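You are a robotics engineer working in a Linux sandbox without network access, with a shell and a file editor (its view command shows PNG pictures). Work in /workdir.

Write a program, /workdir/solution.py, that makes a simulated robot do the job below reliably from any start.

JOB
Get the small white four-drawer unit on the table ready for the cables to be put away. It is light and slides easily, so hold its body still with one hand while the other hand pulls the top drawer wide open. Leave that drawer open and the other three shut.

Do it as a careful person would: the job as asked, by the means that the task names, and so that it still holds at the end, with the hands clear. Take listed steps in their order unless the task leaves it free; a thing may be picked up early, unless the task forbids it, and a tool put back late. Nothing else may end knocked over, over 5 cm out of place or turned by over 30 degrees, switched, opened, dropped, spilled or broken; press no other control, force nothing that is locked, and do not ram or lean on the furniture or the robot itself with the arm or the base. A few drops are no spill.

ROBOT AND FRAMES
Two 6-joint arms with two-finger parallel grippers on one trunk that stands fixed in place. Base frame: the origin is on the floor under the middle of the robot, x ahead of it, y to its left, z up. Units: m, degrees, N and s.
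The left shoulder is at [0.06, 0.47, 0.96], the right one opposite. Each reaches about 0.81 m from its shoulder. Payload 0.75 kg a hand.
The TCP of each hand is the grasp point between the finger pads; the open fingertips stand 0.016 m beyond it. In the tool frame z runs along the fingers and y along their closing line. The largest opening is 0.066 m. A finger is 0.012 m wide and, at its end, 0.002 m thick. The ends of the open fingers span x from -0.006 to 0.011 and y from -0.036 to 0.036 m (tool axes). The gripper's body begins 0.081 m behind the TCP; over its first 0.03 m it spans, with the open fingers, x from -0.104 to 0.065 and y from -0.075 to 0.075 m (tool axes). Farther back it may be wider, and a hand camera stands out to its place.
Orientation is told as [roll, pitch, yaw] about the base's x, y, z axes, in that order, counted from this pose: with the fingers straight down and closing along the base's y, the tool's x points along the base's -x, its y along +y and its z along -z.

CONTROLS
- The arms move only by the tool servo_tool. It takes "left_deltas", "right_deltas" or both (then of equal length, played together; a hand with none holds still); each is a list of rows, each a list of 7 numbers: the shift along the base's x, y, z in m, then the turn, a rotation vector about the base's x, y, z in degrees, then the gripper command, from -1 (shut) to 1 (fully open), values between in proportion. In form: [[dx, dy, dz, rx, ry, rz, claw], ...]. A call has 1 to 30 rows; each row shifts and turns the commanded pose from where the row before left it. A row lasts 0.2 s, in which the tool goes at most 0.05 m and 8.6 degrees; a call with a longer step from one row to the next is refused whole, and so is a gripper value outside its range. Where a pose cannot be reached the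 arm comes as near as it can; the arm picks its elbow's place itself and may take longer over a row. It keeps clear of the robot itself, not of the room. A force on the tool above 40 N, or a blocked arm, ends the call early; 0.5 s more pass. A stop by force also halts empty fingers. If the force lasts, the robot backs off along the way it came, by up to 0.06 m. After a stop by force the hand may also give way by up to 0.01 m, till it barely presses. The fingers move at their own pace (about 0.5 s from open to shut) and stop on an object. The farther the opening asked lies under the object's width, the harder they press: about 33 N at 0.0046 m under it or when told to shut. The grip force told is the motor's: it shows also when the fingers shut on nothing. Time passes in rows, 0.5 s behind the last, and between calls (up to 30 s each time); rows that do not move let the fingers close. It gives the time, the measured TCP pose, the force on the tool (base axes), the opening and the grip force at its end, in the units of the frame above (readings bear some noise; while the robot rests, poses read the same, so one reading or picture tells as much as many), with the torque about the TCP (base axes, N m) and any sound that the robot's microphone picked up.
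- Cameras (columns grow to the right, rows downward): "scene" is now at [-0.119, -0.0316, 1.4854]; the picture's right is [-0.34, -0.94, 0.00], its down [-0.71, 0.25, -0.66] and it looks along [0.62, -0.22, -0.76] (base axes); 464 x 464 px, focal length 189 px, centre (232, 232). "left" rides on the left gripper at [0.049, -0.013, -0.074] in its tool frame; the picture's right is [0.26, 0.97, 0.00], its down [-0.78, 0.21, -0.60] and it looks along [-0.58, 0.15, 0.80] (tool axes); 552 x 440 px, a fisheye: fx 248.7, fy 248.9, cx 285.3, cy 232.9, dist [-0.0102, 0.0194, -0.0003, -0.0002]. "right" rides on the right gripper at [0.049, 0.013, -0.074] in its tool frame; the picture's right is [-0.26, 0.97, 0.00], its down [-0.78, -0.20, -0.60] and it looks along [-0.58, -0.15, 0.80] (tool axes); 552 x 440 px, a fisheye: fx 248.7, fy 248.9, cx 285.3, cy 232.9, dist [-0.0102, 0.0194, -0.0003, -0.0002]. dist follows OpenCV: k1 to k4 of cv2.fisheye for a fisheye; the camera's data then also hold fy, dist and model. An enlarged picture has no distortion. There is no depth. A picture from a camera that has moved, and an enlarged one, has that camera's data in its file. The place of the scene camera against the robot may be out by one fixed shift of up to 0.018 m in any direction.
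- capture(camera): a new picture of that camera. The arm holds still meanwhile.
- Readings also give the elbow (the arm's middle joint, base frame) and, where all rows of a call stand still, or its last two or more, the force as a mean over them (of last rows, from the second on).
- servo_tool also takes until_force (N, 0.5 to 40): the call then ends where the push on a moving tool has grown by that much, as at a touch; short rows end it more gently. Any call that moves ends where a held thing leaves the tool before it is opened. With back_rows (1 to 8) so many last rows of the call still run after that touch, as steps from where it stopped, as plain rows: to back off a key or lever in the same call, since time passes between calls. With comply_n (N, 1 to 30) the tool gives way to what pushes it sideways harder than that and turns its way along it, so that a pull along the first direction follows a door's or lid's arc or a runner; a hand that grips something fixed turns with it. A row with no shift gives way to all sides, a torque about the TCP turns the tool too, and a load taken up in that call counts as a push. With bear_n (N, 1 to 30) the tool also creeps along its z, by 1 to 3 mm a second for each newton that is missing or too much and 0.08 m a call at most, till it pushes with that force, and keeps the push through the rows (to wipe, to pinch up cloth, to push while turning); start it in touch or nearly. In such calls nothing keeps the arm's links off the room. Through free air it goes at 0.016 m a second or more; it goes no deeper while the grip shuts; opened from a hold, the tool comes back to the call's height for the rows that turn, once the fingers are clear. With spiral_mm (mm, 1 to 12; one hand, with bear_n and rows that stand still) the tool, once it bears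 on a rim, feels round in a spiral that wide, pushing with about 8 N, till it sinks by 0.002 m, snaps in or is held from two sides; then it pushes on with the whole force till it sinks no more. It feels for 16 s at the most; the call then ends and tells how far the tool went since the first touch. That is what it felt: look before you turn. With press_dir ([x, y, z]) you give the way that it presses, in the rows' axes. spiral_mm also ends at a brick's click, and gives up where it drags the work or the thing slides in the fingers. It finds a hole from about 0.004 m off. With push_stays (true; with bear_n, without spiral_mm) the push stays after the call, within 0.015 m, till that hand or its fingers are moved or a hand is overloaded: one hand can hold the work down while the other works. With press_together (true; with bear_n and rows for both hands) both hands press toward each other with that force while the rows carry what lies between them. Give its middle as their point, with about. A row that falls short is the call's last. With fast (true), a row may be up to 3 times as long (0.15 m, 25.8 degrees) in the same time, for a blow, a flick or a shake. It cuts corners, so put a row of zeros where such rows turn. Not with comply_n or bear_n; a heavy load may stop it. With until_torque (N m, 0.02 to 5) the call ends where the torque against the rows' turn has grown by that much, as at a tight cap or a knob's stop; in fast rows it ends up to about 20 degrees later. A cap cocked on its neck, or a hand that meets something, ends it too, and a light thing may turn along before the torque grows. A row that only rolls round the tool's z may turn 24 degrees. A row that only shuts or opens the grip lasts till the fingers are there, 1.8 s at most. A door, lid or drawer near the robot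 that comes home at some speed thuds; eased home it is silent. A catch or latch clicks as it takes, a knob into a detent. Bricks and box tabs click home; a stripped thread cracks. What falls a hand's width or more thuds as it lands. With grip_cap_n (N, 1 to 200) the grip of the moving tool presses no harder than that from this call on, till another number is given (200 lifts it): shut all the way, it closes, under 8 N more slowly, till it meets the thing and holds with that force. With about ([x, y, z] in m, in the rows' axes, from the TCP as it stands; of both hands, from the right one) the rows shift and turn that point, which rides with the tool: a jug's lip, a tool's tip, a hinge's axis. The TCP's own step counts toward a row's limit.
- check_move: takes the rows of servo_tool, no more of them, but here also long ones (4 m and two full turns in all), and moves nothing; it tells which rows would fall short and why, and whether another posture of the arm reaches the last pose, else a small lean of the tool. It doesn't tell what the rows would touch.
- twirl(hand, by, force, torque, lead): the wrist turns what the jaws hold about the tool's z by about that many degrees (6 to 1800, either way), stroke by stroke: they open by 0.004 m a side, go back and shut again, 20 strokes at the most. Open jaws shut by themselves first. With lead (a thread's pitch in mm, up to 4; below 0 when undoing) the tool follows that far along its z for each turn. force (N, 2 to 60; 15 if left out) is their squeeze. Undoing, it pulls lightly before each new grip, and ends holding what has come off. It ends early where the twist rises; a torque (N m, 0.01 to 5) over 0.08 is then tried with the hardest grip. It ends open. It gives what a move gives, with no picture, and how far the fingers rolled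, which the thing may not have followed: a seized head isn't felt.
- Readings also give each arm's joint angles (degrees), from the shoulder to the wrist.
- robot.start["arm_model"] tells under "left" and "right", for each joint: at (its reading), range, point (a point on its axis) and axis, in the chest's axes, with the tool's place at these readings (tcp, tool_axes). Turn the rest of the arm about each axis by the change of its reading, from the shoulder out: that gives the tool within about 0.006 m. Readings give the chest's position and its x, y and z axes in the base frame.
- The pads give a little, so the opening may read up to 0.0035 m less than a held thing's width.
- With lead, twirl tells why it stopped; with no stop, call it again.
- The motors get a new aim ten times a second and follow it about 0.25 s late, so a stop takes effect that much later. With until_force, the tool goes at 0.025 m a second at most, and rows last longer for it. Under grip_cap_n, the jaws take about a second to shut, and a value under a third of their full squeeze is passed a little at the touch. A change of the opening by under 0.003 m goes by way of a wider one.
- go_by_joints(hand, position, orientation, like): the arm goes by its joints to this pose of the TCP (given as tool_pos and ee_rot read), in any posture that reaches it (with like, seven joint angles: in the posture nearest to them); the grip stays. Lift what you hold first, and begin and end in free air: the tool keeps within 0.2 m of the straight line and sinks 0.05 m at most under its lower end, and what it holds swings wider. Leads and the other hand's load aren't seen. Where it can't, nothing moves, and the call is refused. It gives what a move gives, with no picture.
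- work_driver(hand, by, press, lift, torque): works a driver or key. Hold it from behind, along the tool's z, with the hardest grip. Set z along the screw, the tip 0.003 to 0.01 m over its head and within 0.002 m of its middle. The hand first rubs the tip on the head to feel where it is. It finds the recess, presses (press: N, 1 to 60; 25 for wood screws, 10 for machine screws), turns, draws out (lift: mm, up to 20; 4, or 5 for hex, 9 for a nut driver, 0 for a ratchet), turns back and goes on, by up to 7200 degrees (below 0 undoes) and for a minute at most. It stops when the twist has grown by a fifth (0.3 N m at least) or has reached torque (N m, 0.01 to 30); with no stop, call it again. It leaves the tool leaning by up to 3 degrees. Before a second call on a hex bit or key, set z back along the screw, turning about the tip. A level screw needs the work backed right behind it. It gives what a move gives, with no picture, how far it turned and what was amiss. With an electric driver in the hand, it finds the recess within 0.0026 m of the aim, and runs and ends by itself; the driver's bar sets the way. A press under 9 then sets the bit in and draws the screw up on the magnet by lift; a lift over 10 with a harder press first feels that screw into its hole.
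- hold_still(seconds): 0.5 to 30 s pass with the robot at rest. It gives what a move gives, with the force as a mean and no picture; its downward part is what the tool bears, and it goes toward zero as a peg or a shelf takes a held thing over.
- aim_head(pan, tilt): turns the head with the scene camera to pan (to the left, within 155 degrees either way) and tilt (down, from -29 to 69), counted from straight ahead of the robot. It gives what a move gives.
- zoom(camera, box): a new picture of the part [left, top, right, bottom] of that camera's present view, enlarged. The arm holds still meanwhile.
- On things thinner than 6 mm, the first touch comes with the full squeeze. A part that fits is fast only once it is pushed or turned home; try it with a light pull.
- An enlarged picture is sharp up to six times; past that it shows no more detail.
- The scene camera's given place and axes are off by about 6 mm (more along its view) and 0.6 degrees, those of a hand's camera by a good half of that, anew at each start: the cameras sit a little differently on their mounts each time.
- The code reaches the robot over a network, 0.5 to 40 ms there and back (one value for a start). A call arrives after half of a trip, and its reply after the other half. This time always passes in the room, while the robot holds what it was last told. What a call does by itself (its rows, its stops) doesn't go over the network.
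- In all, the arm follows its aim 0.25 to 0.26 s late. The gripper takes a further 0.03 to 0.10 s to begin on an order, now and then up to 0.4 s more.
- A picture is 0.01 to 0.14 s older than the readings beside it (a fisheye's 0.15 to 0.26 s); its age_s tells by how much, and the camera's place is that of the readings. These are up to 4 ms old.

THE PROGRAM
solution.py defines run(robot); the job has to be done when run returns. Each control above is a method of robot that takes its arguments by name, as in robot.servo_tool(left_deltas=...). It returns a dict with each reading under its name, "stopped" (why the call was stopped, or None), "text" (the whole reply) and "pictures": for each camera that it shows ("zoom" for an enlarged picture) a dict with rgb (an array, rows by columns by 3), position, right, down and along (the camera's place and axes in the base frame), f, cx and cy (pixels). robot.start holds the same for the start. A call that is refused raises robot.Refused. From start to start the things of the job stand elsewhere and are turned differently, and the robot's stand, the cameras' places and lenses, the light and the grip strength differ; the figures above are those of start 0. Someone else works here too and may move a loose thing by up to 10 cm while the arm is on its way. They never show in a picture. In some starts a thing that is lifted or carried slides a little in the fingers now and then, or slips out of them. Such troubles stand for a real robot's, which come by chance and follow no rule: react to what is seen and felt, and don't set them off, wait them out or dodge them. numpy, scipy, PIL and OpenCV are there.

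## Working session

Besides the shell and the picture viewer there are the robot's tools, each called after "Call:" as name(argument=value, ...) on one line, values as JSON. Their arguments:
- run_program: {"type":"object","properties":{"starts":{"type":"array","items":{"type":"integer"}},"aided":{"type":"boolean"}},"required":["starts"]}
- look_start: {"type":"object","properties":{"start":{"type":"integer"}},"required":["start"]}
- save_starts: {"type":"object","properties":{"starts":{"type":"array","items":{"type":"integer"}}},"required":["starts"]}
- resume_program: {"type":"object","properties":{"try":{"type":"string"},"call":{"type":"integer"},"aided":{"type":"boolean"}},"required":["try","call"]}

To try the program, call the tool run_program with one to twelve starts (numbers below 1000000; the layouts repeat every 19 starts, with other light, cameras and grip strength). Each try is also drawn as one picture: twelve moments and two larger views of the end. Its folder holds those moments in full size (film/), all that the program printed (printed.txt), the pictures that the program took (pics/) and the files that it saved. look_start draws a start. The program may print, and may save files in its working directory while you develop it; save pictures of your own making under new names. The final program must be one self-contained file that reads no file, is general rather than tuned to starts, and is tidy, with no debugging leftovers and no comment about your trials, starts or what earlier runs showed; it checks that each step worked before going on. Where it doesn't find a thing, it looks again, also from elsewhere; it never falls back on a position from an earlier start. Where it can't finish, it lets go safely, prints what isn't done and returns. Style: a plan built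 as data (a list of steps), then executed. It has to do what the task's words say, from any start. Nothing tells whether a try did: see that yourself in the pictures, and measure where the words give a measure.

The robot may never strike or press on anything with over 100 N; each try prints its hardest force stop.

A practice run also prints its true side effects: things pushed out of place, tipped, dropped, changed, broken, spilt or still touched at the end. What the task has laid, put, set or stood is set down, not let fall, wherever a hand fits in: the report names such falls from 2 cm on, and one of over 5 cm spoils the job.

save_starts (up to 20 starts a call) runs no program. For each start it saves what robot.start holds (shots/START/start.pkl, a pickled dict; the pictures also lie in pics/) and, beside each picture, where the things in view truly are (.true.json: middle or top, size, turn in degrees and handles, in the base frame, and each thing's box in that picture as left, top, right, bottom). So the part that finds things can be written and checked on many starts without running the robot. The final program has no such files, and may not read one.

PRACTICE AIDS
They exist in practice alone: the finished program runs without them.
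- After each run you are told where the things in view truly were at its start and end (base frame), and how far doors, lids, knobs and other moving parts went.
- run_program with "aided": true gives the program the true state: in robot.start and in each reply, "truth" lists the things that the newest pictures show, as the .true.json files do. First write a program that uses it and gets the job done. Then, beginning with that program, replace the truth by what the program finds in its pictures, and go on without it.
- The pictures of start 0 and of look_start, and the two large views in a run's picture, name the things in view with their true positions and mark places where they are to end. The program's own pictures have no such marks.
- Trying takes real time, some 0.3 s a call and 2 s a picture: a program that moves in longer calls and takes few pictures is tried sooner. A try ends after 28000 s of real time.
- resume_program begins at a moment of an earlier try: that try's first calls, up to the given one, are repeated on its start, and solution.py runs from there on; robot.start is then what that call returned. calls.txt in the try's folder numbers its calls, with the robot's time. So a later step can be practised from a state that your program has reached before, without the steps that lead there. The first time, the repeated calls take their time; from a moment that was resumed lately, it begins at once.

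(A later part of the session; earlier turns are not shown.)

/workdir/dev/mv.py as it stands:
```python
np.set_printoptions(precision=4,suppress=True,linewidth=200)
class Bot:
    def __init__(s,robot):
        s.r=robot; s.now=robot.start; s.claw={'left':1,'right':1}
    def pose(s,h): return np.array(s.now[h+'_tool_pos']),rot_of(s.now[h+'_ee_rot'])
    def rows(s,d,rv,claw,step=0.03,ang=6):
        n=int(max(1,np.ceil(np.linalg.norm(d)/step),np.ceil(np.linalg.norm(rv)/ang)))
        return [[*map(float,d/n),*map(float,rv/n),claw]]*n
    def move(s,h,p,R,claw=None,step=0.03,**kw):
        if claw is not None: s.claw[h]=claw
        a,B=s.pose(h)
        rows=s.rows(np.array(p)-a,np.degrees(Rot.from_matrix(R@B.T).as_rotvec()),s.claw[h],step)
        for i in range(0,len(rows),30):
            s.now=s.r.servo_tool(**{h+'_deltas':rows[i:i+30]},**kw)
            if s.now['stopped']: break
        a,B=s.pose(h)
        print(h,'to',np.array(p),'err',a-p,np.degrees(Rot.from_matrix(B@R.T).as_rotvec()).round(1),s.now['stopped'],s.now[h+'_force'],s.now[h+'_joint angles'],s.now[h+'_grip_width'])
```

View /workdir/dev/m.png

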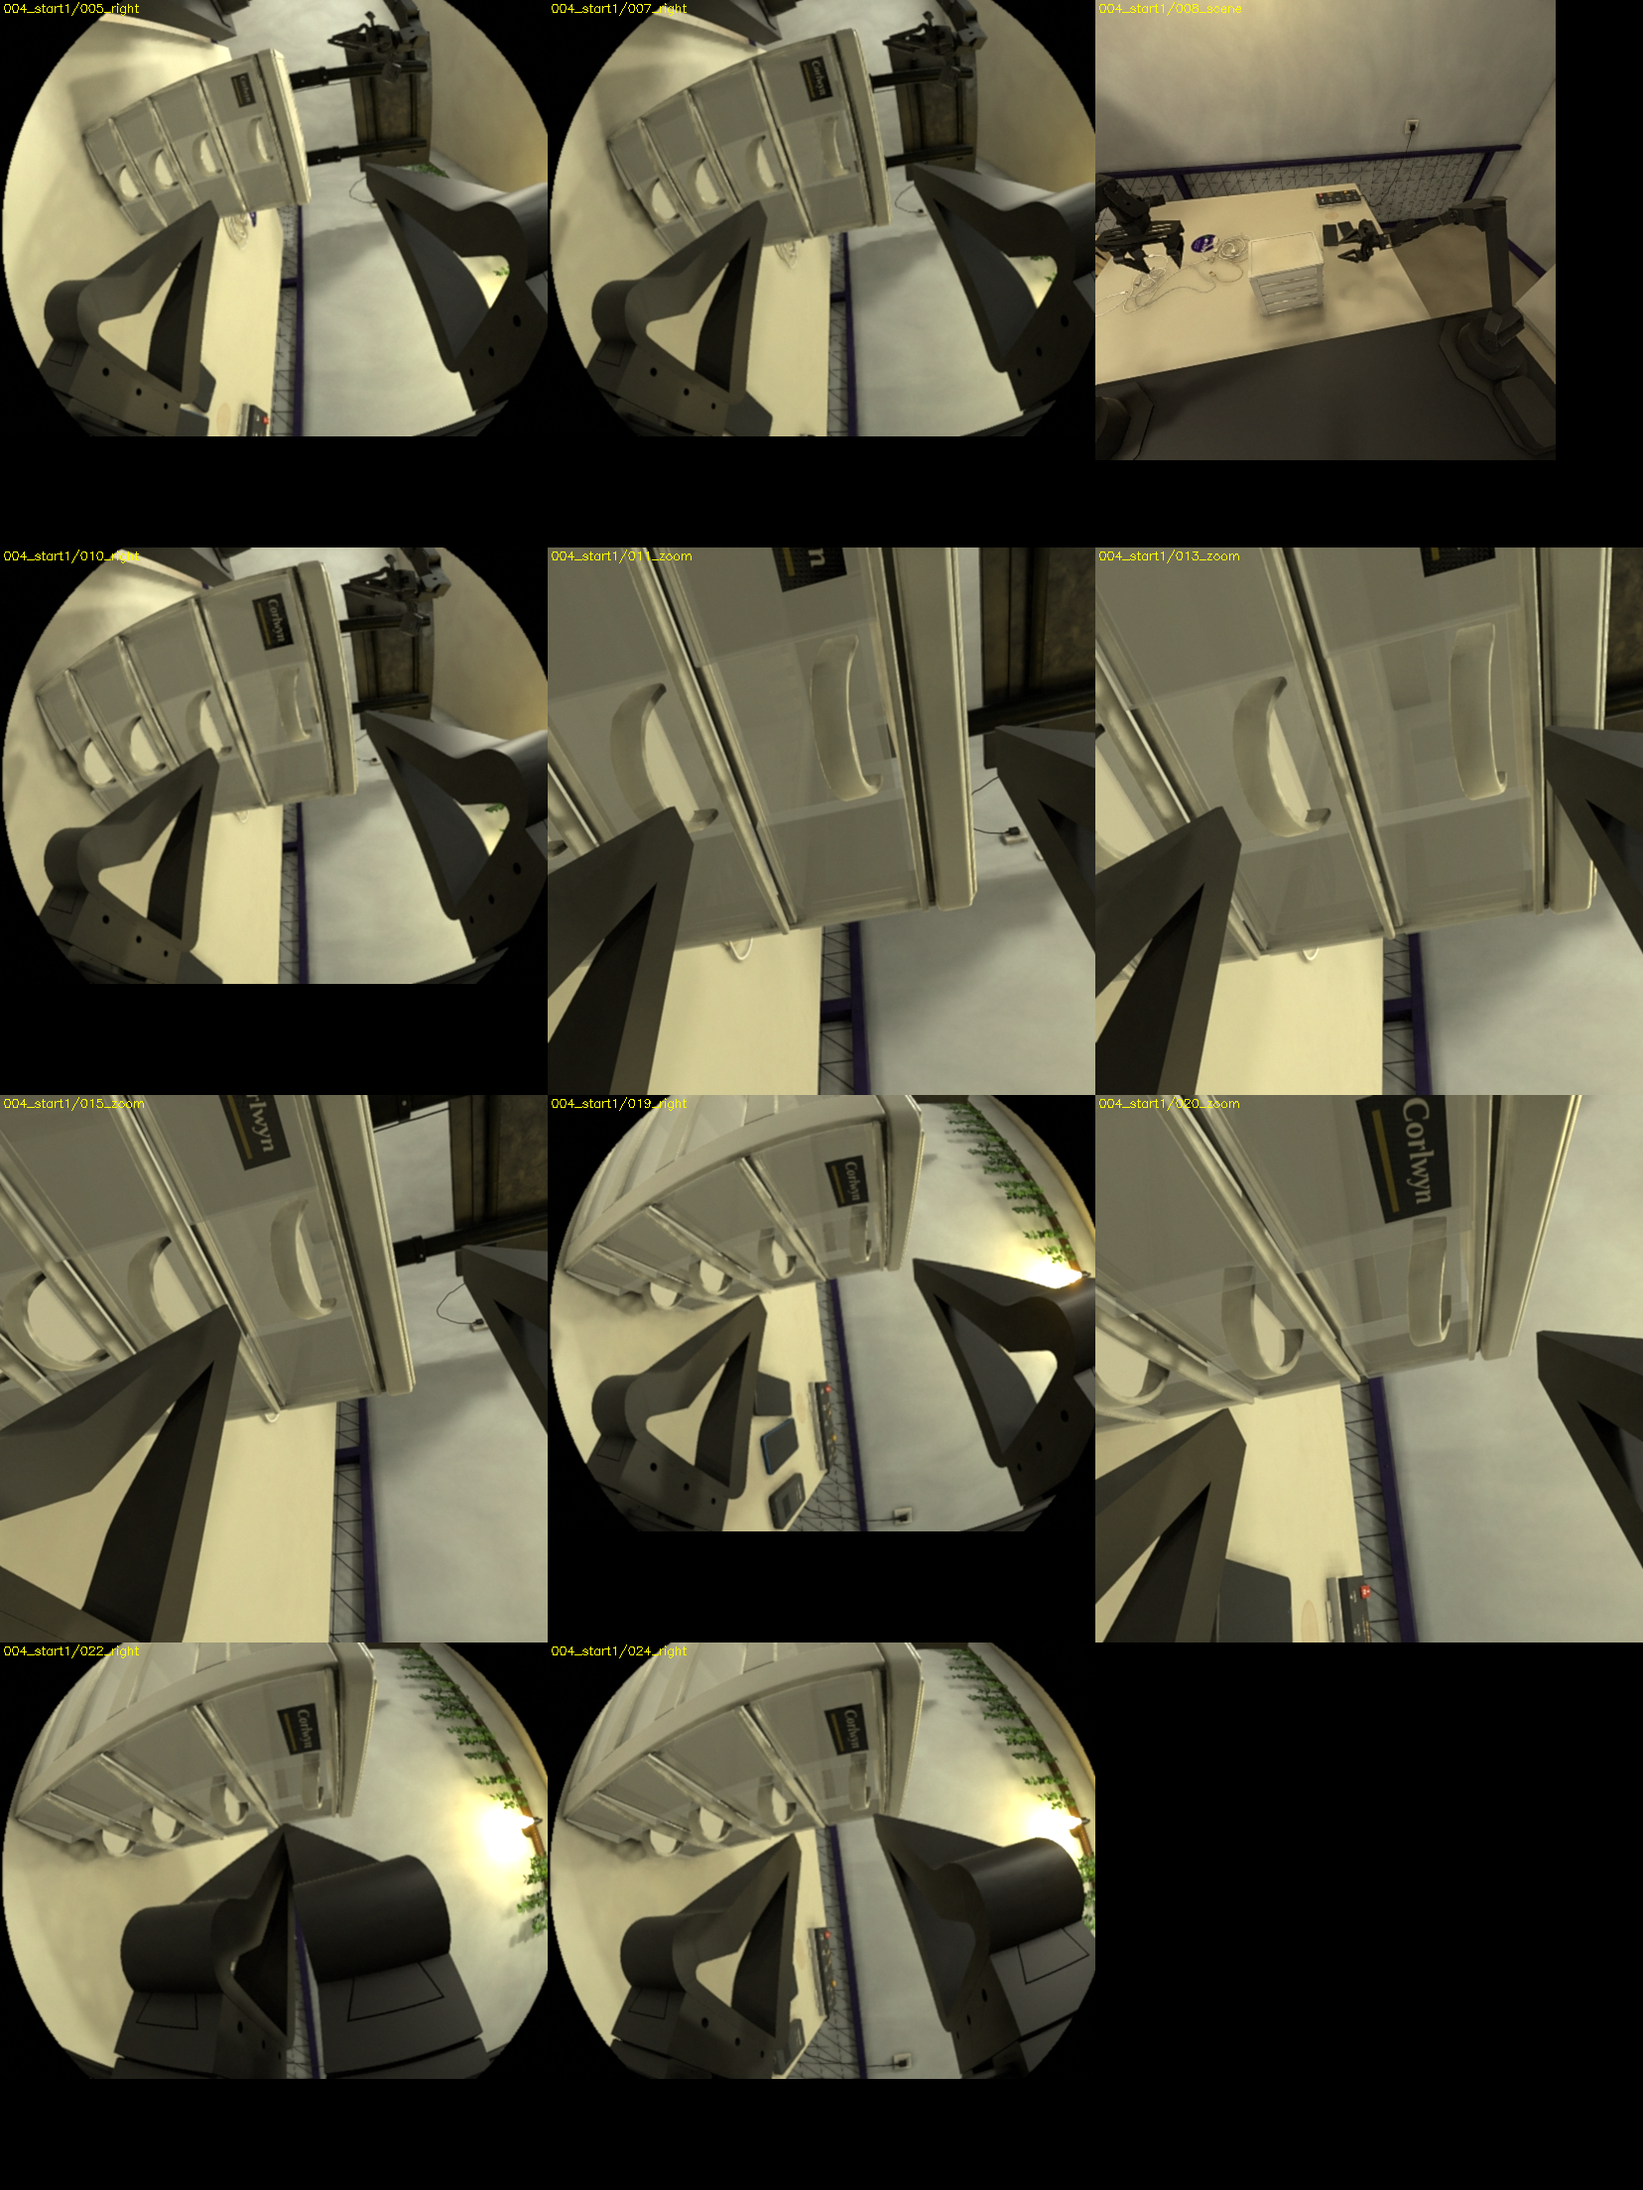

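```bash
cd /workdir; cat dev/kin.py dev/mv.py > solution.py; cat >> solution.py <<'E'
import pickle
def proj(p,X):
    d=np.asarray(X)-p['position']
    return np.array([p['cx']+p['f']*(d@p['right'])/(d@p['along']),p['cy']+p['f']*(d@p['down'])/(d@p['along'])])
def run(robot):
    b=Bot(robot)
    L=[];n=12
    rows={}
    for h,s in (('left',1),('right',-1)):
        a,B=b.pose(h)
        up=np.array([0,0,1.14-a[2]]); d=np.array([0.30,0.45*s,1.14])-a-up
        rows[h+'_deltas']=[[*(up/3),0,0,0,1]]*3+[[*(d/n),0,0,0,1]]*n
    r=robot.servo_tool(**rows); print(r['text'])
    r=robot.aim_head(pan=0,tilt=47)
    out={'truth0':robot.start['truth']}
    r=robot.capture(camera='scene'); p=r['pictures']['scene']; out['scene']=p; out['truth']=r['truth']
    u=[t for t in r['truth'] if t['name']=='mini drawer unit'][0]
    c=proj(p,[0.47,0,0.87]); w=p['f']*0.48
    out['wide']=robot.zoom(camera='scene',box=[int(c[0]-w),int(c[1]-w),int(c[0]+w),int(c[1]+w)])['pictures']['zoom']
    c=proj(p,u['centre']); w=p['f']*0.21/np.linalg.norm(u['centre']-p['position'])
    out['near']=robot.zoom(camera='scene',box=[int(c[0]-w),int(c[1]-w),int(c[0]+w),int(c[1]+w)])['pictures']['zoom']
    pickle.dump(out,open('data.pkl','wb'))
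E
```

```text
(no output)
```

Call:
run_program(starts=[0,1,2,3,4,5,6,7,8,9,10,11], aided=true)

```text
start 0: the program ran to its end; ended at 2 s after 5 calls; force stops 0; side effects: none; picture: runs/005_start0/film.png
truly, at the start (base frame, m): mini drawer unit middle [0.348, -0.06, 0.864], turned 15.0 degrees; top mini drawer middle [0.352, -0.078, 0.927], slid to 0.0 (shut 0.0, open 0.15); second mini drawer middle [0.352, -0.078, 0.874], slid to 0.0 (shut 0.0, open 0.15); third mini drawer middle [0.352, -0.078, 0.822], slid to 0.0 (shut 0.0, open 0.15); bottom mini drawer middle [0.352, -0.078, 0.769], slid to 0.0 (shut 0.0, open 0.15)
truly, at the end (base frame, m): mini drawer unit middle [0.348, -0.06, 0.864], turned 15.0 degrees; top mini drawer middle [0.352, -0.078, 0.927], slid to 0.0 (shut 0.0, open 0.15); second mini drawer middle [0.352, -0.078, 0.874], slid to 0.0 (shut 0.0, open 0.15); third mini drawer middle [0.352, -0.078, 0.822], slid to 0.0 (shut 0.0, open 0.15); bottom mini drawer middle [0.352, -0.078, 0.769], slid to 0.0 (shut 0.0, open 0.15)
truly, parts that move: top mini drawer slides from 0 (shut) to 150 (open) mm: 0 at the start, 0 to 0 on the way, 0 at the end; second mini drawer slides from 0 (shut) to 150 (open) mm: 0 at the start, 0 to 0 on the way, 0 at the end; third mini drawer slides from 0 (shut) to 150 (open) mm: 0 at the start, 0 to 0 on the way, 0 at the end; bottom mini drawer slides from 0 (shut) to 150 (open) mm: 0 at the start, 0 to 0 on the way, 0 at the end
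clock: 1.1
left_tool_pos: [0.2893, 0.0184, 1.0913]
left_ee_rot: [0.2, 0.1, -0.1]
left_force: [-4.3, 8.4, -2.4]
left_ft_torque: [-0.35, -0.22, 0.0]
left_grip_width: 0.0662
left_finger_force: 0.1
left_joint angles: [63.1, 44.2, 0.0, 14.1, 0.0, 121.9, 63.0]
left_elbow: [0.1743, 0.2452, 1.1299]
left hand out of reach, approached as far as the arm can: row 2 (row 2: joint 5 at its end (1 is at the shoulder); short by 0.023 m and 0.0 degrees)
right_tool_pos: [0.3519, -0.4633, 1.1264]
right_ee_rot: [-0.2, -0.1, -0.1]
right_force: [-11.6, 0.6, -10.0]
right_ft_torque: [0.02, -0.43, -0.05]
right_grip_width: 0.0659
right_finger_force: 0.1
right_joint angles: [1.5, -11.6, 0.0, 90.0, -0.2, 101.6, 1.5]
right_elbow: [0.0591, -0.4715, 1.266]
left joints allow a turn about the tool's z of: [230.0, -110.0]
right joints allow a turn about the tool's z of: [170.0, -170.0]
chest position: [0.0002, 0.0, 0.9599]
chest axes: [[1.0, 0.0, 0.0], [0.0, 1.0, 0.0], [0.0, 0.0, 1.0]]
head pan, tilt: [-19.7, 49.0]

start 1: the program ran to its end; ended at 5 s after 5 calls; force stops 0; side effects: none; picture: runs/005_start1/film.png
truly, at the start (base frame, m): mini drawer unit middle [0.409, 0.028, 0.864], turned 3.0 degrees; top mini drawer middle [0.41, 0.009, 0.927], slid to 0.0 (shut 0.0, open 0.15); second mini drawer middle [0.41, 0.009, 0.874], slid to 0.0 (shut 0.0, open 0.15); third mini drawer middle [0.41, 0.009, 0.822], slid to 0.0 (shut 0.0, open 0.15); bottom mini drawer middle [0.41, 0.009, 0.769], slid to 0.0 (shut 0.0, open 0.15)
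truly, at the end (base frame, m): mini drawer unit middle [0.409, 0.028, 0.864], turned 3.0 degrees; top mini drawer middle [0.41, 0.009, 0.927], slid to 0.0 (shut 0.0, open 0.15)
truly, parts that move: top mini drawer slides from 0 (shut) to 150 (open) mm: 0 at the start, 0 to 0 on the way, 0 at the end; second mini drawer slides from 0 (shut) to 150 (open) mm: 0 at the start, 0 to 0 on the way, 0 at the end; third mini drawer slides from 0 (shut) to 150 (open) mm: 0 at the start, 0 to 0 on the way, 0 at the end; bottom mini drawer slides from 0 (shut) to 150 (open) mm: 0 at the start, 0 to 0 on the way, 0 at the end
clock: 3.6
left_tool_pos: [0.3038, 0.449, 1.1433]
left_ee_rot: [-0.3, 0.9, -0.1]
left_force: [12.6, -2.6, 11.2]
left_ft_torque: [0.12, 0.15, 0.05]
left_grip_width: 0.0659
left_finger_force: 0.2
left_joint angles: [4.7, -19.0, 0.0, 93.5, 0.4, 106.4, 4.6]
left_elbow: [0.0196, 0.4738, 1.2633]
right_tool_pos: [0.3024, -0.4502, 1.142]
right_ee_rot: [0.4, 0.7, 0.1]
right_force: [9.4, 1.5, 5.3]
right_ft_torque: [-0.01, -0.41, -0.06]
right_grip_width: 0.0658
right_finger_force: 0.0
right_joint angles: [4.3, -19.5, 0.0, 94.2, 0.4, 105.9, 4.3]
right_elbow: [0.014, -0.4717, 1.2626]
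left joints allow a turn about the tool's z of: [180.0, -170.0]
right joints allow a turn about the tool's z of: [170.0, -170.0]
chest position: [0.0001, 0.0001, 0.9599]
chest axes: [[1.0, 0.0, 0.0], [0.0, 1.0, 0.0], [0.0, 0.0, 1.0]]
head pan, tilt: [-10.9, 41.7]

start 2: the program ran to its end; ended at 5 s after 5 calls; force stops 0; side effects: none; picture: runs/005_start2/film.png
truly, at the start (base frame, m): mini drawer unit middle [0.499, 0.042, 0.864], turned -109.0 degrees; top mini drawer middle [0.481, 0.048, 0.927], slid to 0.0 (shut 0.0, open 0.15); second mini drawer middle [0.481, 0.048, 0.874], slid to 0.0 (shut 0.0, open 0.15); third mini drawer middle [0.481, 0.048, 0.822], slid to 0.0 (shut 0.0, open 0.15); bottom mini drawer middle [0.481, 0.048, 0.769], slid to 0.0 (shut 0.0, open 0.15)
truly, at the end (base frame, m): mini drawer unit middle [0.499, 0.042, 0.864], turned -109.0 degrees; top mini drawer middle [0.481, 0.048, 0.927], slid to 0.0 (shut 0.0, open 0.15); grey cable middle [0.489, 0.529, 0.753]; beige cable usb-a plug middle [0.504, 0.388, 0.754], turned 132.0 degrees
truly, parts that move: top mini drawer slides from 0 (shut) to 150 (open) mm: 0 at the start, 0 to 0 on the way, 0 at the end; second mini drawer slides from 0 (shut) to 150 (open) mm: 0 at the start, 0 to 0 on the way, 0 at the end; third mini drawer slides from 0 (shut) to 150 (open) mm: 0 at the start, 0 to 0 on the way, 0 at the end; bottom mini drawer slides from 0 (shut) to 150 (open) mm: 0 at the start, 0 to 0 on the way, 0 at the end
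clock: 3.6
left_tool_pos: [0.3037, 0.4501, 1.1417]
left_ee_rot: [-0.2, 0.8, -0.1]
left_force: [11.6, -2.7, 6.7]
left_ft_torque: [0.05, -0.39, 0.09]
left_grip_width: 0.0658
left_finger_force: 0.0
left_joint angles: [4.4, -19.2, 0.0, 94.0, 0.3, 106.0, 4.4]
left_elbow: [0.0168, 0.4747, 1.2644]
right_tool_pos: [0.3038, -0.4492, 1.1442]
right_ee_rot: [0.5, 0.8, 0.1]
right_force: [12.1, 0.7, 7.6]
right_ft_torque: [-0.04, -0.31, -0.05]
right_grip_width: 0.066
right_finger_force: 0.0
right_joint angles: [4.4, -19.1, 0.0, 93.4, 0.6, 106.4, 4.4]
right_elbow: [0.0184, -0.4727, 1.2618]
left joints allow a turn about the tool's z of: [180.0, -170.0]
right joints allow a turn about the tool's z of: [170.0, -180.0]
chest position: [-0.0, 0.0, 0.96]
chest axes: [[1.0, 0.0, 0.0], [0.0, 1.0, 0.0], [0.0, 0.0, 1.0]]
head pan, tilt: [11.1, 53.6]

start 3: the program ran to its end; ended at 5 s after 5 calls; force stops 0; side effects: none; picture: runs/005_start3/film.png
truly, at the start (base frame, m): mini drawer unit middle [0.491, 0.012, 0.864], turned -104.0 degrees; top mini drawer middle [0.473, 0.017, 0.927], slid to 0.0 (shut 0.0, open 0.15); second mini drawer middle [0.473, 0.017, 0.874], slid to 0.0 (shut 0.0, open 0.15); third mini drawer middle [0.473, 0.017, 0.822], slid to 0.0 (shut 0.0, open 0.15); beige cable usb-a plug middle [0.503, 0.288, 0.754], turned 132.0 degrees; bottom mini drawer middle [0.473, 0.017, 0.769], slid to 0.0 (shut 0.0, open 0.15); beige cable usb-c plug middle [0.577, 0.303, 0.753], turned -104.0 degrees; beige cable middle [0.594, 0.216, 0.753]; grey cable middle [0.489, 0.429, 0.753]; ivory cable middle [0.552, 0.398, 0.752]; thick white cable usb-a plug middle [0.619, 0.219, 0.754], turned -88.0 degrees; ivory cable usb-a plug middle [0.639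, 0.298, 0.754], turned -106.0 degrees; thick white cable middle [0.654, 0.234, 0.754]
truly, at the end (base frame, m): mini drawer unit middle [0.491, 0.012, 0.864], turned -104.0 degrees; top mini drawer middle [0.473, 0.017, 0.927], slid to 0.0 (shut 0.0, open 0.15); grey cable middle [0.489, 0.429, 0.753]
truly, parts that move: top mini drawer slides from 0 (shut) to 150 (open) mm: 0 at the start, 0 to 0 on the way, 0 at the end; second mini drawer slides from 0 (shut) to 150 (open) mm: 0 at the start, 0 to 0 on the way, 0 at the end; third mini drawer slides from 0 (shut) to 150 (open) mm: 0 at the start, 0 to 0 on the way, 0 at the end; bottom mini drawer slides from 0 (shut) to 150 (open) mm: 0 at the start, 0 to 0 on the way, 0 at the end
clock: 3.6
left_tool_pos: [0.304, 0.4473, 1.1425]
left_ee_rot: [-0.1, 0.5, -0.1]
left_force: [11.4, -1.4, 7.4]
left_ft_torque: [0.03, -0.41, 0.03]
left_grip_width: 0.066
left_finger_force: 0.2
left_joint angles: [5.1, -19.2, 0.0, 93.9, 0.2, 105.9, 5.1]
left_elbow: [0.0163, 0.4725, 1.2617]
right_tool_pos: [0.3062, -0.4531, 1.142]
right_ee_rot: [0.4, 1.9, -0.1]
right_force: [13.3, 0.5, 8.3]
right_ft_torque: [-0.07, -0.37, 0.02]
right_grip_width: 0.066
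right_finger_force: 0.0
right_joint angles: [3.5, -18.0, 0.0, 93.0, 0.5, 107.0, 3.7]
right_elbow: [0.0236, -0.4732, 1.2636]
left joints allow a turn about the tool's z of: [180.0, -170.0]
right joints allow a turn about the tool's z of: [170.0, -180.0]
chest position: [-0.0, 0.0001, 0.96]
chest axes: [[1.0, 0.0, 0.0], [0.0, 1.0, 0.0], [0.0, 0.0, 1.0]]
head pan, tilt: [0.6, 40.4]

start 4: the program ran to its end; ended at 5 s after 5 calls; force stops 0; side effects: none; picture: runs/005_start4/film.png
truly, at the start (base frame, m): mini drawer unit middle [0.459, -0.013, 0.864], turned 39.0 degrees; top mini drawer middle [0.471, -0.027, 0.927], slid to 0.0 (shut 0.0, open 0.15); second mini drawer middle [0.471, -0.027, 0.874], slid to 0.0 (shut 0.0, open 0.15); third mini drawer middle [0.471, -0.027, 0.822], slid to 0.0 (shut 0.0, open 0.15); bottom mini drawer middle [0.471, -0.027, 0.769], slid to 0.0 (shut 0.0, open 0.15); beige cable middle [0.594, 0.216, 0.753]; thick white cable usb-a plug middle [0.619, 0.219, 0.754], turned -88.0 degrees; beige cable usb-c plug middle [0.577, 0.303, 0.753], turned -104.0 degrees; black phone middle [0.644, -0.23, 0.754], turned 82.0 degrees
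truly, at the end (base frame, m): mini drawer unit middle [0.459, -0.013, 0.864], turned 39.0 degrees; top mini drawer middle [0.471, -0.027, 0.927], slid to 0.0 (shut 0.0, open 0.15); grey cable middle [0.489, 0.429, 0.753]
truly, parts that move: top mini drawer slides from 0 (shut) to 150 (open) mm: 0 at the start, 0 to 0 on the way, 0 at the end; second mini drawer slides from 0 (shut) to 150 (open) mm: 0 at the start, 0 to 0 on the way, 0 at the end; third mini drawer slides from 0 (shut) to 150 (open) mm: 0 at the start, 0 to 0 on the way, 0 at the end; bottom mini drawer slides from 0 (shut) to 150 (open) mm: 0 at the start, 0 to 0 on the way, 0 at the end
clock: 3.6
left_tool_pos: [0.3033, 0.449, 1.1457]
left_ee_rot: [-0.2, 0.3, 0.0]
left_force: [12.1, -1.3, 7.8]
left_ft_torque: [0.04, -0.46, 0.08]
left_grip_width: 0.0659
left_finger_force: 0.1
left_joint angles: [4.8, -19.3, 0.0, 93.3, 0.2, 106.4, 4.8]
left_elbow: [0.0171, 0.4741, 1.2637]
right_tool_pos: [0.3048, -0.4492, 1.1404]
right_ee_rot: [0.0, 0.4, 0.0]
right_force: [11.0, 1.6, 8.9]
right_ft_torque: [-0.06, -0.36, -0.07]
right_grip_width: 0.0662
right_finger_force: 0.1
right_joint angles: [4.8, -19.2, 0.0, 94.3, 0.1, 105.4, 4.8]
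right_elbow: [0.0192, -0.4713, 1.2624]
left joints allow a turn about the tool's z of: [180.0, -170.0]
right joints allow a turn about the tool's z of: [170.0, -180.0]
chest position: [0.0001, -0.0, 0.9602]
chest axes: [[1.0, 0.0, 0.0], [0.0, 1.0, 0.0], [0.0, 0.0, 1.0]]
head pan, tilt: [-8.1, 48.0]

start 5: the program ran to its end; ended at 5 s after 5 calls; force stops 0; side effects: none; picture: runs/005_start5/film.png
truly, at the start (base frame, m): mini drawer unit middle [0.629, 0.032, 0.864], turned -35.0 degrees; top mini drawer middle [0.618, 0.017, 0.927], slid to 0.0 (shut 0.0, open 0.15); second mini drawer middle [0.618, 0.017, 0.874], slid to 0.0 (shut 0.0, open 0.15); third mini drawer middle [0.618, 0.017, 0.822], slid to 0.0 (shut 0.0, open 0.15); beige cable usb-a plug middle [0.503, 0.338, 0.754], turned 132.0 degrees; beige cable middle [0.594, 0.266, 0.753]; bottom mini drawer middle [0.618, 0.017, 0.769], slid to 0.0 (shut 0.0, open 0.15); black phone middle [0.644, -0.18, 0.754], turned 82.0 degrees; thick white cable usb-a plug middle [0.619, 0.269, 0.754], turned -88.0 degrees; blue phone middle [0.653, -0.27, 0.754], turned 94.0 degrees; beige cable usb-c plug middle [0.577, 0.353, 0.753], turned -104.0 degrees; power bank middle [0.637, -0.377, 0.757], turned 88.0 degrees
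truly, at the end (base frame, m): mini drawer unit middle [0.629, 0.032, 0.864], turned -35.0 degrees; top mini drawer middle [0.618, 0.017, 0.927], slid to 0.0 (shut 0.0, open 0.15); grey cable middle [0.489, 0.479, 0.753]; beige cable usb-a plug middle [0.503, 0.338, 0.754], turned 132.0 degrees
truly, parts that move: top mini drawer slides from 0 (shut) to 150 (open) mm: 0 at the start, 0 to 0 on the way, 0 at the end; second mini drawer slides from 0 (shut) to 150 (open) mm: 0 at the start, 0 to 0 on the way, 0 at the end; third mini drawer slides from 0 (shut) to 150 (open) mm: 0 at the start, 0 to 0 on the way, 0 at the end; bottom mini drawer slides from 0 (shut) to 150 (open) mm: 0 at the start, 0 to 0 on the way, 0 at the end
clock: 3.6
left_tool_pos: [0.3061, 0.4478, 1.1425]
left_ee_rot: [-0.3, 0.9, -0.1]
left_force: [14.2, -1.4, 8.1]
left_ft_torque: [0.07, -0.46, 0.05]
left_grip_width: 0.066
left_finger_force: 0.0
left_joint angles: [4.9, -18.6, 0.0, 93.4, 0.4, 106.2, 4.9]
left_elbow: [0.023, 0.4734, 1.2639]
right_tool_pos: [0.3046, -0.4477, 1.1414]
right_ee_rot: [0.0, 0.7, 0.1]
right_force: [11.3, 1.5, 7.6]
right_ft_torque: [-0.06, -0.36, -0.05]
right_grip_width: 0.066
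right_finger_force: 0.1
right_joint angles: [5.1, -19.0, 0.0, 93.9, 0.1, 105.8, 5.0]
right_elbow: [0.0185, -0.4757, 1.2608]
left joints allow a turn about the tool's z of: [180.0, -170.0]
right joints allow a turn about the tool's z of: [170.0, -180.0]
chest position: [0.0002, 0.0, 0.96]
chest axes: [[1.0, 0.0, 0.0], [0.0, 1.0, 0.0], [0.0, 0.0, 1.0]]
head pan, tilt: [6.5, 36.0]

start 6: the program ran to its end; ended at 5 s after 5 calls; force stops 0; side effects: none; picture: runs/005_start6/film.png
truly, at the start (base frame, m): mini drawer unit middle [0.369, 0.09, 0.864], turned 47.0 degrees; top mini drawer middle [0.383, 0.077, 0.927], slid to 0.0 (shut 0.0, open 0.15); second mini drawer middle [0.383, 0.077, 0.874], slid to 0.0 (shut 0.0, open 0.15); third mini drawer middle [0.383, 0.077, 0.822], slid to 0.0 (shut 0.0, open 0.15); bottom mini drawer middle [0.383, 0.077, 0.769], slid to 0.0 (shut 0.0, open 0.15)
truly, at the end (base frame, m): mini drawer unit middle [0.369, 0.09, 0.864], turned 47.0 degrees; top mini drawer middle [0.383, 0.077, 0.927], slid to 0.0 (shut 0.0, open 0.15)
truly, parts that move: top mini drawer slides from 0 (shut) to 150 (open) mm: 0 at the start, 0 to 0 on the way, 0 at the end; second mini drawer slides from 0 (shut) to 150 (open) mm: 0 at the start, 0 to 0 on the way, 0 at the end; third mini drawer slides from 0 (shut) to 150 (open) mm: 0 at the start, 0 to 0 on the way, 0 at the end; bottom mini drawer slides from 0 (shut) to 150 (open) mm: 0 at the start, 0 to 0 on the way, 0 at the end
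clock: 3.6
left_tool_pos: [0.3043, 0.4497, 1.1418]
left_ee_rot: [-0.1, 0.8, -0.1]
left_force: [11.2, -1.2, 5.7]
left_ft_torque: [0.1, -0.37, 0.06]
left_grip_width: 0.0657
left_finger_force: 0.1
left_joint angles: [4.6, -19.0, 0.0, 93.9, 0.2, 106.0, 4.5]
left_elbow: [0.0207, 0.4717, 1.2648]
right_tool_pos: [0.3035, -0.4496, 1.1428]
right_ee_rot: [0.4, 0.6, 0.0]
right_force: [12.6, 1.4, 7.7]
right_ft_torque: [-0.05, -0.36, -0.08]
right_grip_width: 0.0659
right_finger_force: 0.1
right_joint angles: [4.4, -19.3, 0.0, 94.0, 0.4, 106.0, 4.5]
right_elbow: [0.0145, -0.471, 1.2645]
left joints allow a turn about the tool's z of: [180.0, -170.0]
right joints allow a turn about the tool's z of: [170.0, -180.0]
chest position: [-0.0001, 0.0, 0.9599]
chest axes: [[1.0, 0.0, 0.0], [0.0, 1.0, 0.0], [0.0, 0.0, 1.0]]
head pan, tilt: [11.7, 48.8]

start 7: the program ran to its end; ended at 5 s after 5 calls; force stops 0; side effects: none; picture: runs/005_start7/film.png
truly, at the start (base frame, m): mini drawer unit middle [0.453, 0.012, 0.864], turned 163.0 degrees; top mini drawer middle [0.458, 0.03, 0.927], slid to 0.0 (shut 0.0, open 0.15); second mini drawer middle [0.458, 0.03, 0.874], slid to 0.0 (shut 0.0, open 0.15); third mini drawer middle [0.458, 0.03, 0.822], slid to 0.0 (shut 0.0, open 0.15); bottom mini drawer middle [0.458, 0.03, 0.769], slid to 0.0 (shut 0.0, open 0.15); beige cable usb-a plug middle [0.503, 0.338, 0.754], turned 132.0 degrees; grey cable middle [0.489, 0.479, 0.753]; beige cable usb-c plug middle [0.577, 0.353, 0.753], turned -104.0 degrees; ivory cable middle [0.552, 0.448, 0.752]; beige cable middle [0.594, 0.266, 0.753]
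truly, at the end (base frame, m): mini drawer unit middle [0.453, 0.012, 0.864], turned 163.0 degrees; top mini drawer middle [0.458, 0.03, 0.927], slid to 0.0 (shut 0.0, open 0.15); grey cable middle [0.489, 0.479, 0.753]; beige cable usb-a plug middle [0.503, 0.338, 0.754], turned 132.0 degrees
truly, parts that move: top mini drawer slides from 0 (shut) to 150 (open) mm: 0 at the start, 0 to 0 on the way, 0 at the end; second mini drawer slides from 0 (shut) to 150 (open) mm: 0 at the start, 0 to 0 on the way, 0 at the end; third mini drawer slides from 0 (shut) to 150 (open) mm: 0 at the start, 0 to 0 on the way, 0 at the end; bottom mini drawer slides from 0 (shut) to 150 (open) mm: 0 at the start, 0 to 0 on the way, 0 at the end
clock: 3.6
left_tool_pos: [0.3036, 0.4489, 1.1403]
left_ee_rot: [-0.1, 0.6, 0.0]
left_force: [11.0, -1.7, 6.9]
left_ft_torque: [0.05, -0.38, 0.07]
left_grip_width: 0.0659
left_finger_force: 0.1
left_joint angles: [4.8, -19.4, 0.0, 94.5, 0.2, 105.5, 4.8]
left_elbow: [0.0189, 0.4737, 1.2627]
right_tool_pos: [0.3037, -0.4482, 1.144]
right_ee_rot: [0.0, 0.8, 0.2]
right_force: [11.7, 1.2, 7.7]
right_ft_torque: [0.0, -0.4, -0.06]
right_grip_width: 0.0661
right_finger_force: 0.0
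right_joint angles: [5.0, -19.0, 0.0, 93.5, 0.1, 106.4, 4.8]
right_elbow: [0.0198, -0.4756, 1.2632]
left joints allow a turn about the tool's z of: [180.0, -170.0]
right joints allow a turn about the tool's z of: [170.0, -180.0]
chest position: [-0.0, -0.0, 0.9599]
chest axes: [[1.0, 0.0, 0.0], [0.0, 1.0, 0.0], [0.0, 0.0, 1.0]]
head pan, tilt: [-5.0, 45.0]

start 8: the program ran to its end; ended at 3 s after 5 calls; force stops 0; side effects: none; picture: runs/005_start8/film.png
truly, at the start (base frame, m): mini drawer unit middle [0.435, 0.033, 0.864], turned 172.0 degrees; top mini drawer middle [0.438, 0.052, 0.927], slid to 0.0 (shut 0.0, open 0.15); second mini drawer middle [0.438, 0.052, 0.874], slid to 0.0 (shut 0.0, open 0.15); third mini drawer middle [0.438, 0.052, 0.822], slid to 0.0 (shut 0.0, open 0.15); bottom mini drawer middle [0.438, 0.052, 0.769], slid to 0.0 (shut 0.0, open 0.15)
truly, at the end (base frame, m): mini drawer unit middle [0.435, 0.033, 0.864], turned 172.0 degrees; top mini drawer middle [0.438, 0.052, 0.927], slid to 0.0 (shut 0.0, open 0.15); second mini drawer middle [0.438, 0.052, 0.874], slid to 0.0 (shut 0.0, open 0.15); third mini drawer middle [0.438, 0.052, 0.822], slid to 0.0 (shut 0.0, open 0.15); bottom mini drawer middle [0.438, 0.052, 0.769], slid to 0.0 (shut 0.0, open 0.15)
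truly, parts that move: top mini drawer slides from 0 (shut) to 150 (open) mm: 0 at the start, 0 to 0 on the way, 0 at the end; second mini drawer slides from 0 (shut) to 150 (open) mm: 0 at the start, 0 to 0 on the way, 0 at the end; third mini drawer slides from 0 (shut) to 150 (open) mm: 0 at the start, 0 to 0 on the way, 0 at the end; bottom mini drawer slides from 0 (shut) to 150 (open) mm: 0 at the start, 0 to 0 on the way, 0 at the end
clock: 1.3
left_tool_pos: [0.3062, 0.2856, 1.1393]
left_ee_rot: [0.7, 0.9, -0.2]
left_force: [9.5, -6.3, 9.3]
left_ft_torque: [0.32, 0.21, 0.0]
left_grip_width: 0.0659
left_finger_force: 0.1
left_joint angles: [36.9, -7.3, 0.0, 83.1, 0.0, 105.4, 36.6]
left_elbow: [0.0766, 0.4544, 1.2662]
right_tool_pos: [0.2897, -0.0386, 1.1273]
right_ee_rot: [1.8, -1.0, 0.1]
right_force: [-4.1, -7.8, -9.8]
right_ft_torque: [3.41, -1.88, 0.01]
right_grip_width: 0.0663
right_finger_force: 0.1
right_joint angles: [62.0, 40.0, 0.0, 14.2, 0.0, 123.8, 61.8]
right_elbow: [0.1742, -0.2594, 1.152]
right hand out of reach, approached as far as the arm can: row 3 (row 3: joint 5 at its end (1 is at the shoulder); short by 0.017 m and 0.0 degrees)
left joints allow a turn about the tool's z of: [210.0, -130.0]
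right joints allow a turn about the tool's z of: [110.0, -230.0]
chest position: [-0.0, 0.0001, 0.9601]
chest axes: [[1.0, 0.0, 0.0], [0.0, 1.0, 0.0], [0.0, 0.0, 1.0]]
head pan, tilt: [-2.5, 39.5]

start 9: the program ran to its end; ended at 5 s after 5 calls; force stops 0; side effects: none; picture: runs/005_start9/film.png
truly, at the start (base frame, m): mini drawer unit middle [0.574, 0.029, 0.864], turned 23.0 degrees; top mini drawer middle [0.581, 0.012, 0.927], slid to 0.0 (shut 0.0, open 0.15); thin white cable usb-c plug middle [0.527, 0.658, 0.753], turned 4.0 degrees; thin white cable middle [0.56, 0.607, 0.752]; grey cable usb-a plug middle [0.566, 0.621, 0.754], turned -88.0 degrees; second mini drawer middle [0.581, 0.012, 0.874], slid to 0.0 (shut 0.0, open 0.15); third mini drawer middle [0.581, 0.012, 0.822], slid to 0.0 (shut 0.0, open 0.15); grey cable middle [0.539, 0.479, 0.753]; ivory cable usb-c plug middle [0.631, 0.599, 0.753], turned 27.0 degrees; bottom mini drawer middle [0.581, 0.012, 0.769], slid to 0.0 (shut 0.0, open 0.15); ivory cable middle [0.602, 0.448, 0.752]
truly, at the end (base frame, m): mini drawer unit middle [0.574, 0.029, 0.864], turned 23.0 degrees; top mini drawer middle [0.581, 0.012, 0.927], slid to 0.0 (shut 0.0, open 0.15)
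truly, parts that move: top mini drawer slides from 0 (shut) to 150 (open) mm: 0 at the start, 0 to 0 on the way, 0 at the end; second mini drawer slides from 0 (shut) to 150 (open) mm: 0 at the start, 0 to 0 on the way, 0 at the end; third mini drawer slides from 0 (shut) to 150 (open) mm: 0 at the start, 0 to 0 on the way, 0 at the end; bottom mini drawer slides from 0 (shut) to 150 (open) mm: 0 at the start, 0 to 0 on the way, 0 at the end
clock: 3.6
left_tool_pos: [0.3053, 0.452, 1.1409]
left_ee_rot: [-0.5, 1.9, 0.1]
left_force: [12.7, 0.3, 9.0]
left_ft_torque: [0.08, -0.17, -0.04]
left_grip_width: 0.0661
left_finger_force: 0.0
left_joint angles: [3.7, -18.3, 0.0, 93.4, 0.7, 106.8, 3.9]
left_elbow: [0.0237, 0.4721, 1.2665]
right_tool_pos: [0.3042, -0.4492, 1.1433]
right_ee_rot: [0.3, 0.8, 0.1]
right_force: [11.6, 2.5, 6.5]
right_ft_torque: [-0.06, -0.43, -0.04]
right_grip_width: 0.066
right_finger_force: 0.1
right_joint angles: [4.6, -19.0, 0.0, 93.5, 0.3, 106.3, 4.6]
right_elbow: [0.0192, -0.4713, 1.2628]
left joints allow a turn about the tool's z of: [180.0, -170.0]
right joints allow a turn about the tool's z of: [170.0, -180.0]
chest position: [0.0, 0.0002, 0.9598]
chest axes: [[1.0, 0.0, 0.0], [0.0, 1.0, 0.0], [0.0, 0.0, 1.0]]
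head pan, tilt: [4.1, 48.4]

start 10: the program ran to its end; ended at 5 s after 5 calls; force stops 0; side effects: none; picture: runs/005_start10/film.png
truly, at the start (base frame, m): mini drawer unit middle [0.343, -0.08, 0.864], turned 168.0 degrees; top mini drawer middle [0.347, -0.062, 0.927], slid to 0.0 (shut 0.0, open 0.15); second mini drawer middle [0.347, -0.062, 0.874], slid to 0.0 (shut 0.0, open 0.15); third mini drawer middle [0.347, -0.062, 0.822], slid to 0.0 (shut 0.0, open 0.15); bottom mini drawer middle [0.347, -0.062, 0.769], slid to 0.0 (shut 0.0, open 0.15); beige cable usb-a plug middle [0.503, 0.288, 0.754], turned 132.0 degrees; beige cable middle [0.594, 0.216, 0.753]; beige cable usb-c plug middle [0.577, 0.303, 0.753], turned -104.0 degrees; thick white cable usb-a plug middle [0.619, 0.219, 0.754], turned -88.0 degrees
truly, at the end (base frame, m): mini drawer unit middle [0.343, -0.08, 0.864], turned 168.0 degrees; top mini drawer middle [0.347, -0.062, 0.927], slid to 0.0 (shut 0.0, open 0.15); grey cable middle [0.489, 0.429, 0.753]
truly, parts that move: top mini drawer slides from 0 (shut) to 150 (open) mm: 0 at the start, 0 to 0 on the way, 0 at the end; second mini drawer slides from 0 (shut) to 150 (open) mm: 0 at the start, 0 to 0 on the way, 0 at the end; third mini drawer slides from 0 (shut) to 150 (open) mm: 0 at the start, 0 to 0 on the way, 0 at the end; bottom mini drawer slides from 0 (shut) to 150 (open) mm: 0 at the start, 0 to 0 on the way, 0 at the end
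clock: 3.6
left_tool_pos: [0.3052, 0.4478, 1.1446]
left_ee_rot: [-0.2, 0.6, -0.1]
left_force: [12.1, -2.1, 7.8]
left_ft_torque: [-0.04, -0.36, 0.04]
left_grip_width: 0.0659
left_finger_force: 0.2
left_joint angles: [5.0, -18.8, 0.0, 93.1, 0.2, 106.4, 4.9]
left_elbow: [0.0203, 0.4727, 1.2627]
right_tool_pos: [0.3038, -0.4513, 1.142]
right_ee_rot: [0.2, 0.7, 0.1]
right_force: [12.5, 1.2, 8.8]
right_ft_torque: [0.0, -0.2, -0.02]
right_grip_width: 0.0659
right_finger_force: 0.1
right_joint angles: [4.1, -19.2, 0.0, 93.9, 0.3, 106.0, 4.1]
right_elbow: [0.0201, -0.4729, 1.2644]
left joints allow a turn about the tool's z of: [180.0, -170.0]
right joints allow a turn about the tool's z of: [170.0, -170.0]
chest position: [0.0001, -0.0001, 0.96]
chest axes: [[1.0, 0.0, 0.0], [0.0, 1.0, 0.0], [0.0, 0.0, 1.0]]
head pan, tilt: [-3.8, 55.0]

start 11: the program ran to its end; ended at 5 s after 5 calls; force stops 0; side effects: none; picture: runs/005_start11/film.png
truly, at the start (base frame, m): mini drawer unit middle [0.464, 0.004, 0.864], turned -111.0 degrees; top mini drawer middle [0.446, 0.01, 0.927], slid to 0.0 (shut 0.0, open 0.15); second mini drawer middle [0.446, 0.01, 0.874], slid to 0.0 (shut 0.0, open 0.15); third mini drawer middle [0.446, 0.01, 0.822], slid to 0.0 (shut 0.0, open 0.15); bottom mini drawer middle [0.446, 0.01, 0.769], slid to 0.0 (shut 0.0, open 0.15); beige cable usb-a plug middle [0.503, 0.338, 0.754], turned 132.0 degrees; beige cable middle [0.594, 0.266, 0.753]; beige cable usb-c plug middle [0.577, 0.353, 0.753], turned -104.0 degrees; thick white cable usb-a plug middle [0.619, 0.269, 0.754], turned -88.0 degrees; thick white cable middle [0.654, 0.284, 0.754]; grey cable middle [0.489, 0.479, 0.753]; ivory cable middle [0.552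, 0.448, 0.752]; ivory cable usb-a plug middle [0.639, 0.348, 0.754], turned -106.0 degrees; black phone middle [0.644, -0.18, 0.754], turned 82.0 degrees
truly, at the end (base frame, m): mini drawer unit middle [0.464, 0.004, 0.864], turned -111.0 degrees; top mini drawer middle [0.446, 0.01, 0.927], slid to 0.0 (shut 0.0, open 0.15); grey cable middle [0.489, 0.479, 0.753]
truly, parts that move: top mini drawer slides from 0 (shut) to 150 (open) mm: 0 at the start, 0 to 0 on the way, 0 at the end; second mini drawer slides from 0 (shut) to 150 (open) mm: 0 at the start, 0 to 0 on the way, 0 at the end; third mini drawer slides from 0 (shut) to 150 (open) mm: 0 at the start, 0 to 0 on the way, 0 at the end; bottom mini drawer slides from 0 (shut) to 150 (open) mm: 0 at the start, 0 to 0 on the way, 0 at the end
clock: 3.6
left_tool_pos: [0.3052, 0.4498, 1.1431]
left_ee_rot: [-0.1, 0.5, 0.0]
left_force: [10.7, -0.9, 6.4]
left_ft_torque: [0.05, -0.45, 0.04]
left_grip_width: 0.0658
left_finger_force: 0.1
left_joint angles: [4.6, -19.0, 0.0, 93.6, 0.2, 106.0, 4.6]
left_elbow: [0.0192, 0.4721, 1.2638]
right_tool_pos: [0.3044, -0.4492, 1.143]
right_ee_rot: [0.2, 0.6, 0.1]
right_force: [11.5, 1.2, 8.4]
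right_ft_torque: [-0.04, -0.46, -0.06]
right_grip_width: 0.0657
right_finger_force: 0.0
right_joint angles: [4.7, -19.1, 0.0, 93.7, 0.2, 106.0, 4.6]
right_elbow: [0.0175, -0.4721, 1.2618]
left joints allow a turn about the tool's z of: [180.0, -170.0]
right joints allow a turn about the tool's z of: [170.0, -180.0]
chest position: [0.0002, 0.0001, 0.96]
chest axes: [[1.0, 0.0, 0.0], [0.0, 1.0, 0.0], [0.0, 0.0, 1.0]]
head pan, tilt: [-11.5, 45.0]
```

```bash
cd /workdir; python3 - <<'E'
s=open('solution.py').read()
s=s.replace("up=np.array([0,0,1.14-a[2]]);","up=np.zeros(3);").replace("[[*(up/3),0,0,0,1]]*3+","").replace("print(r['text'])","print(r['stopped'],r['left_tool_pos'],r['right_tool_pos'])")
open('solution.py','w').write(s)
E
```

```text
(no output)
```

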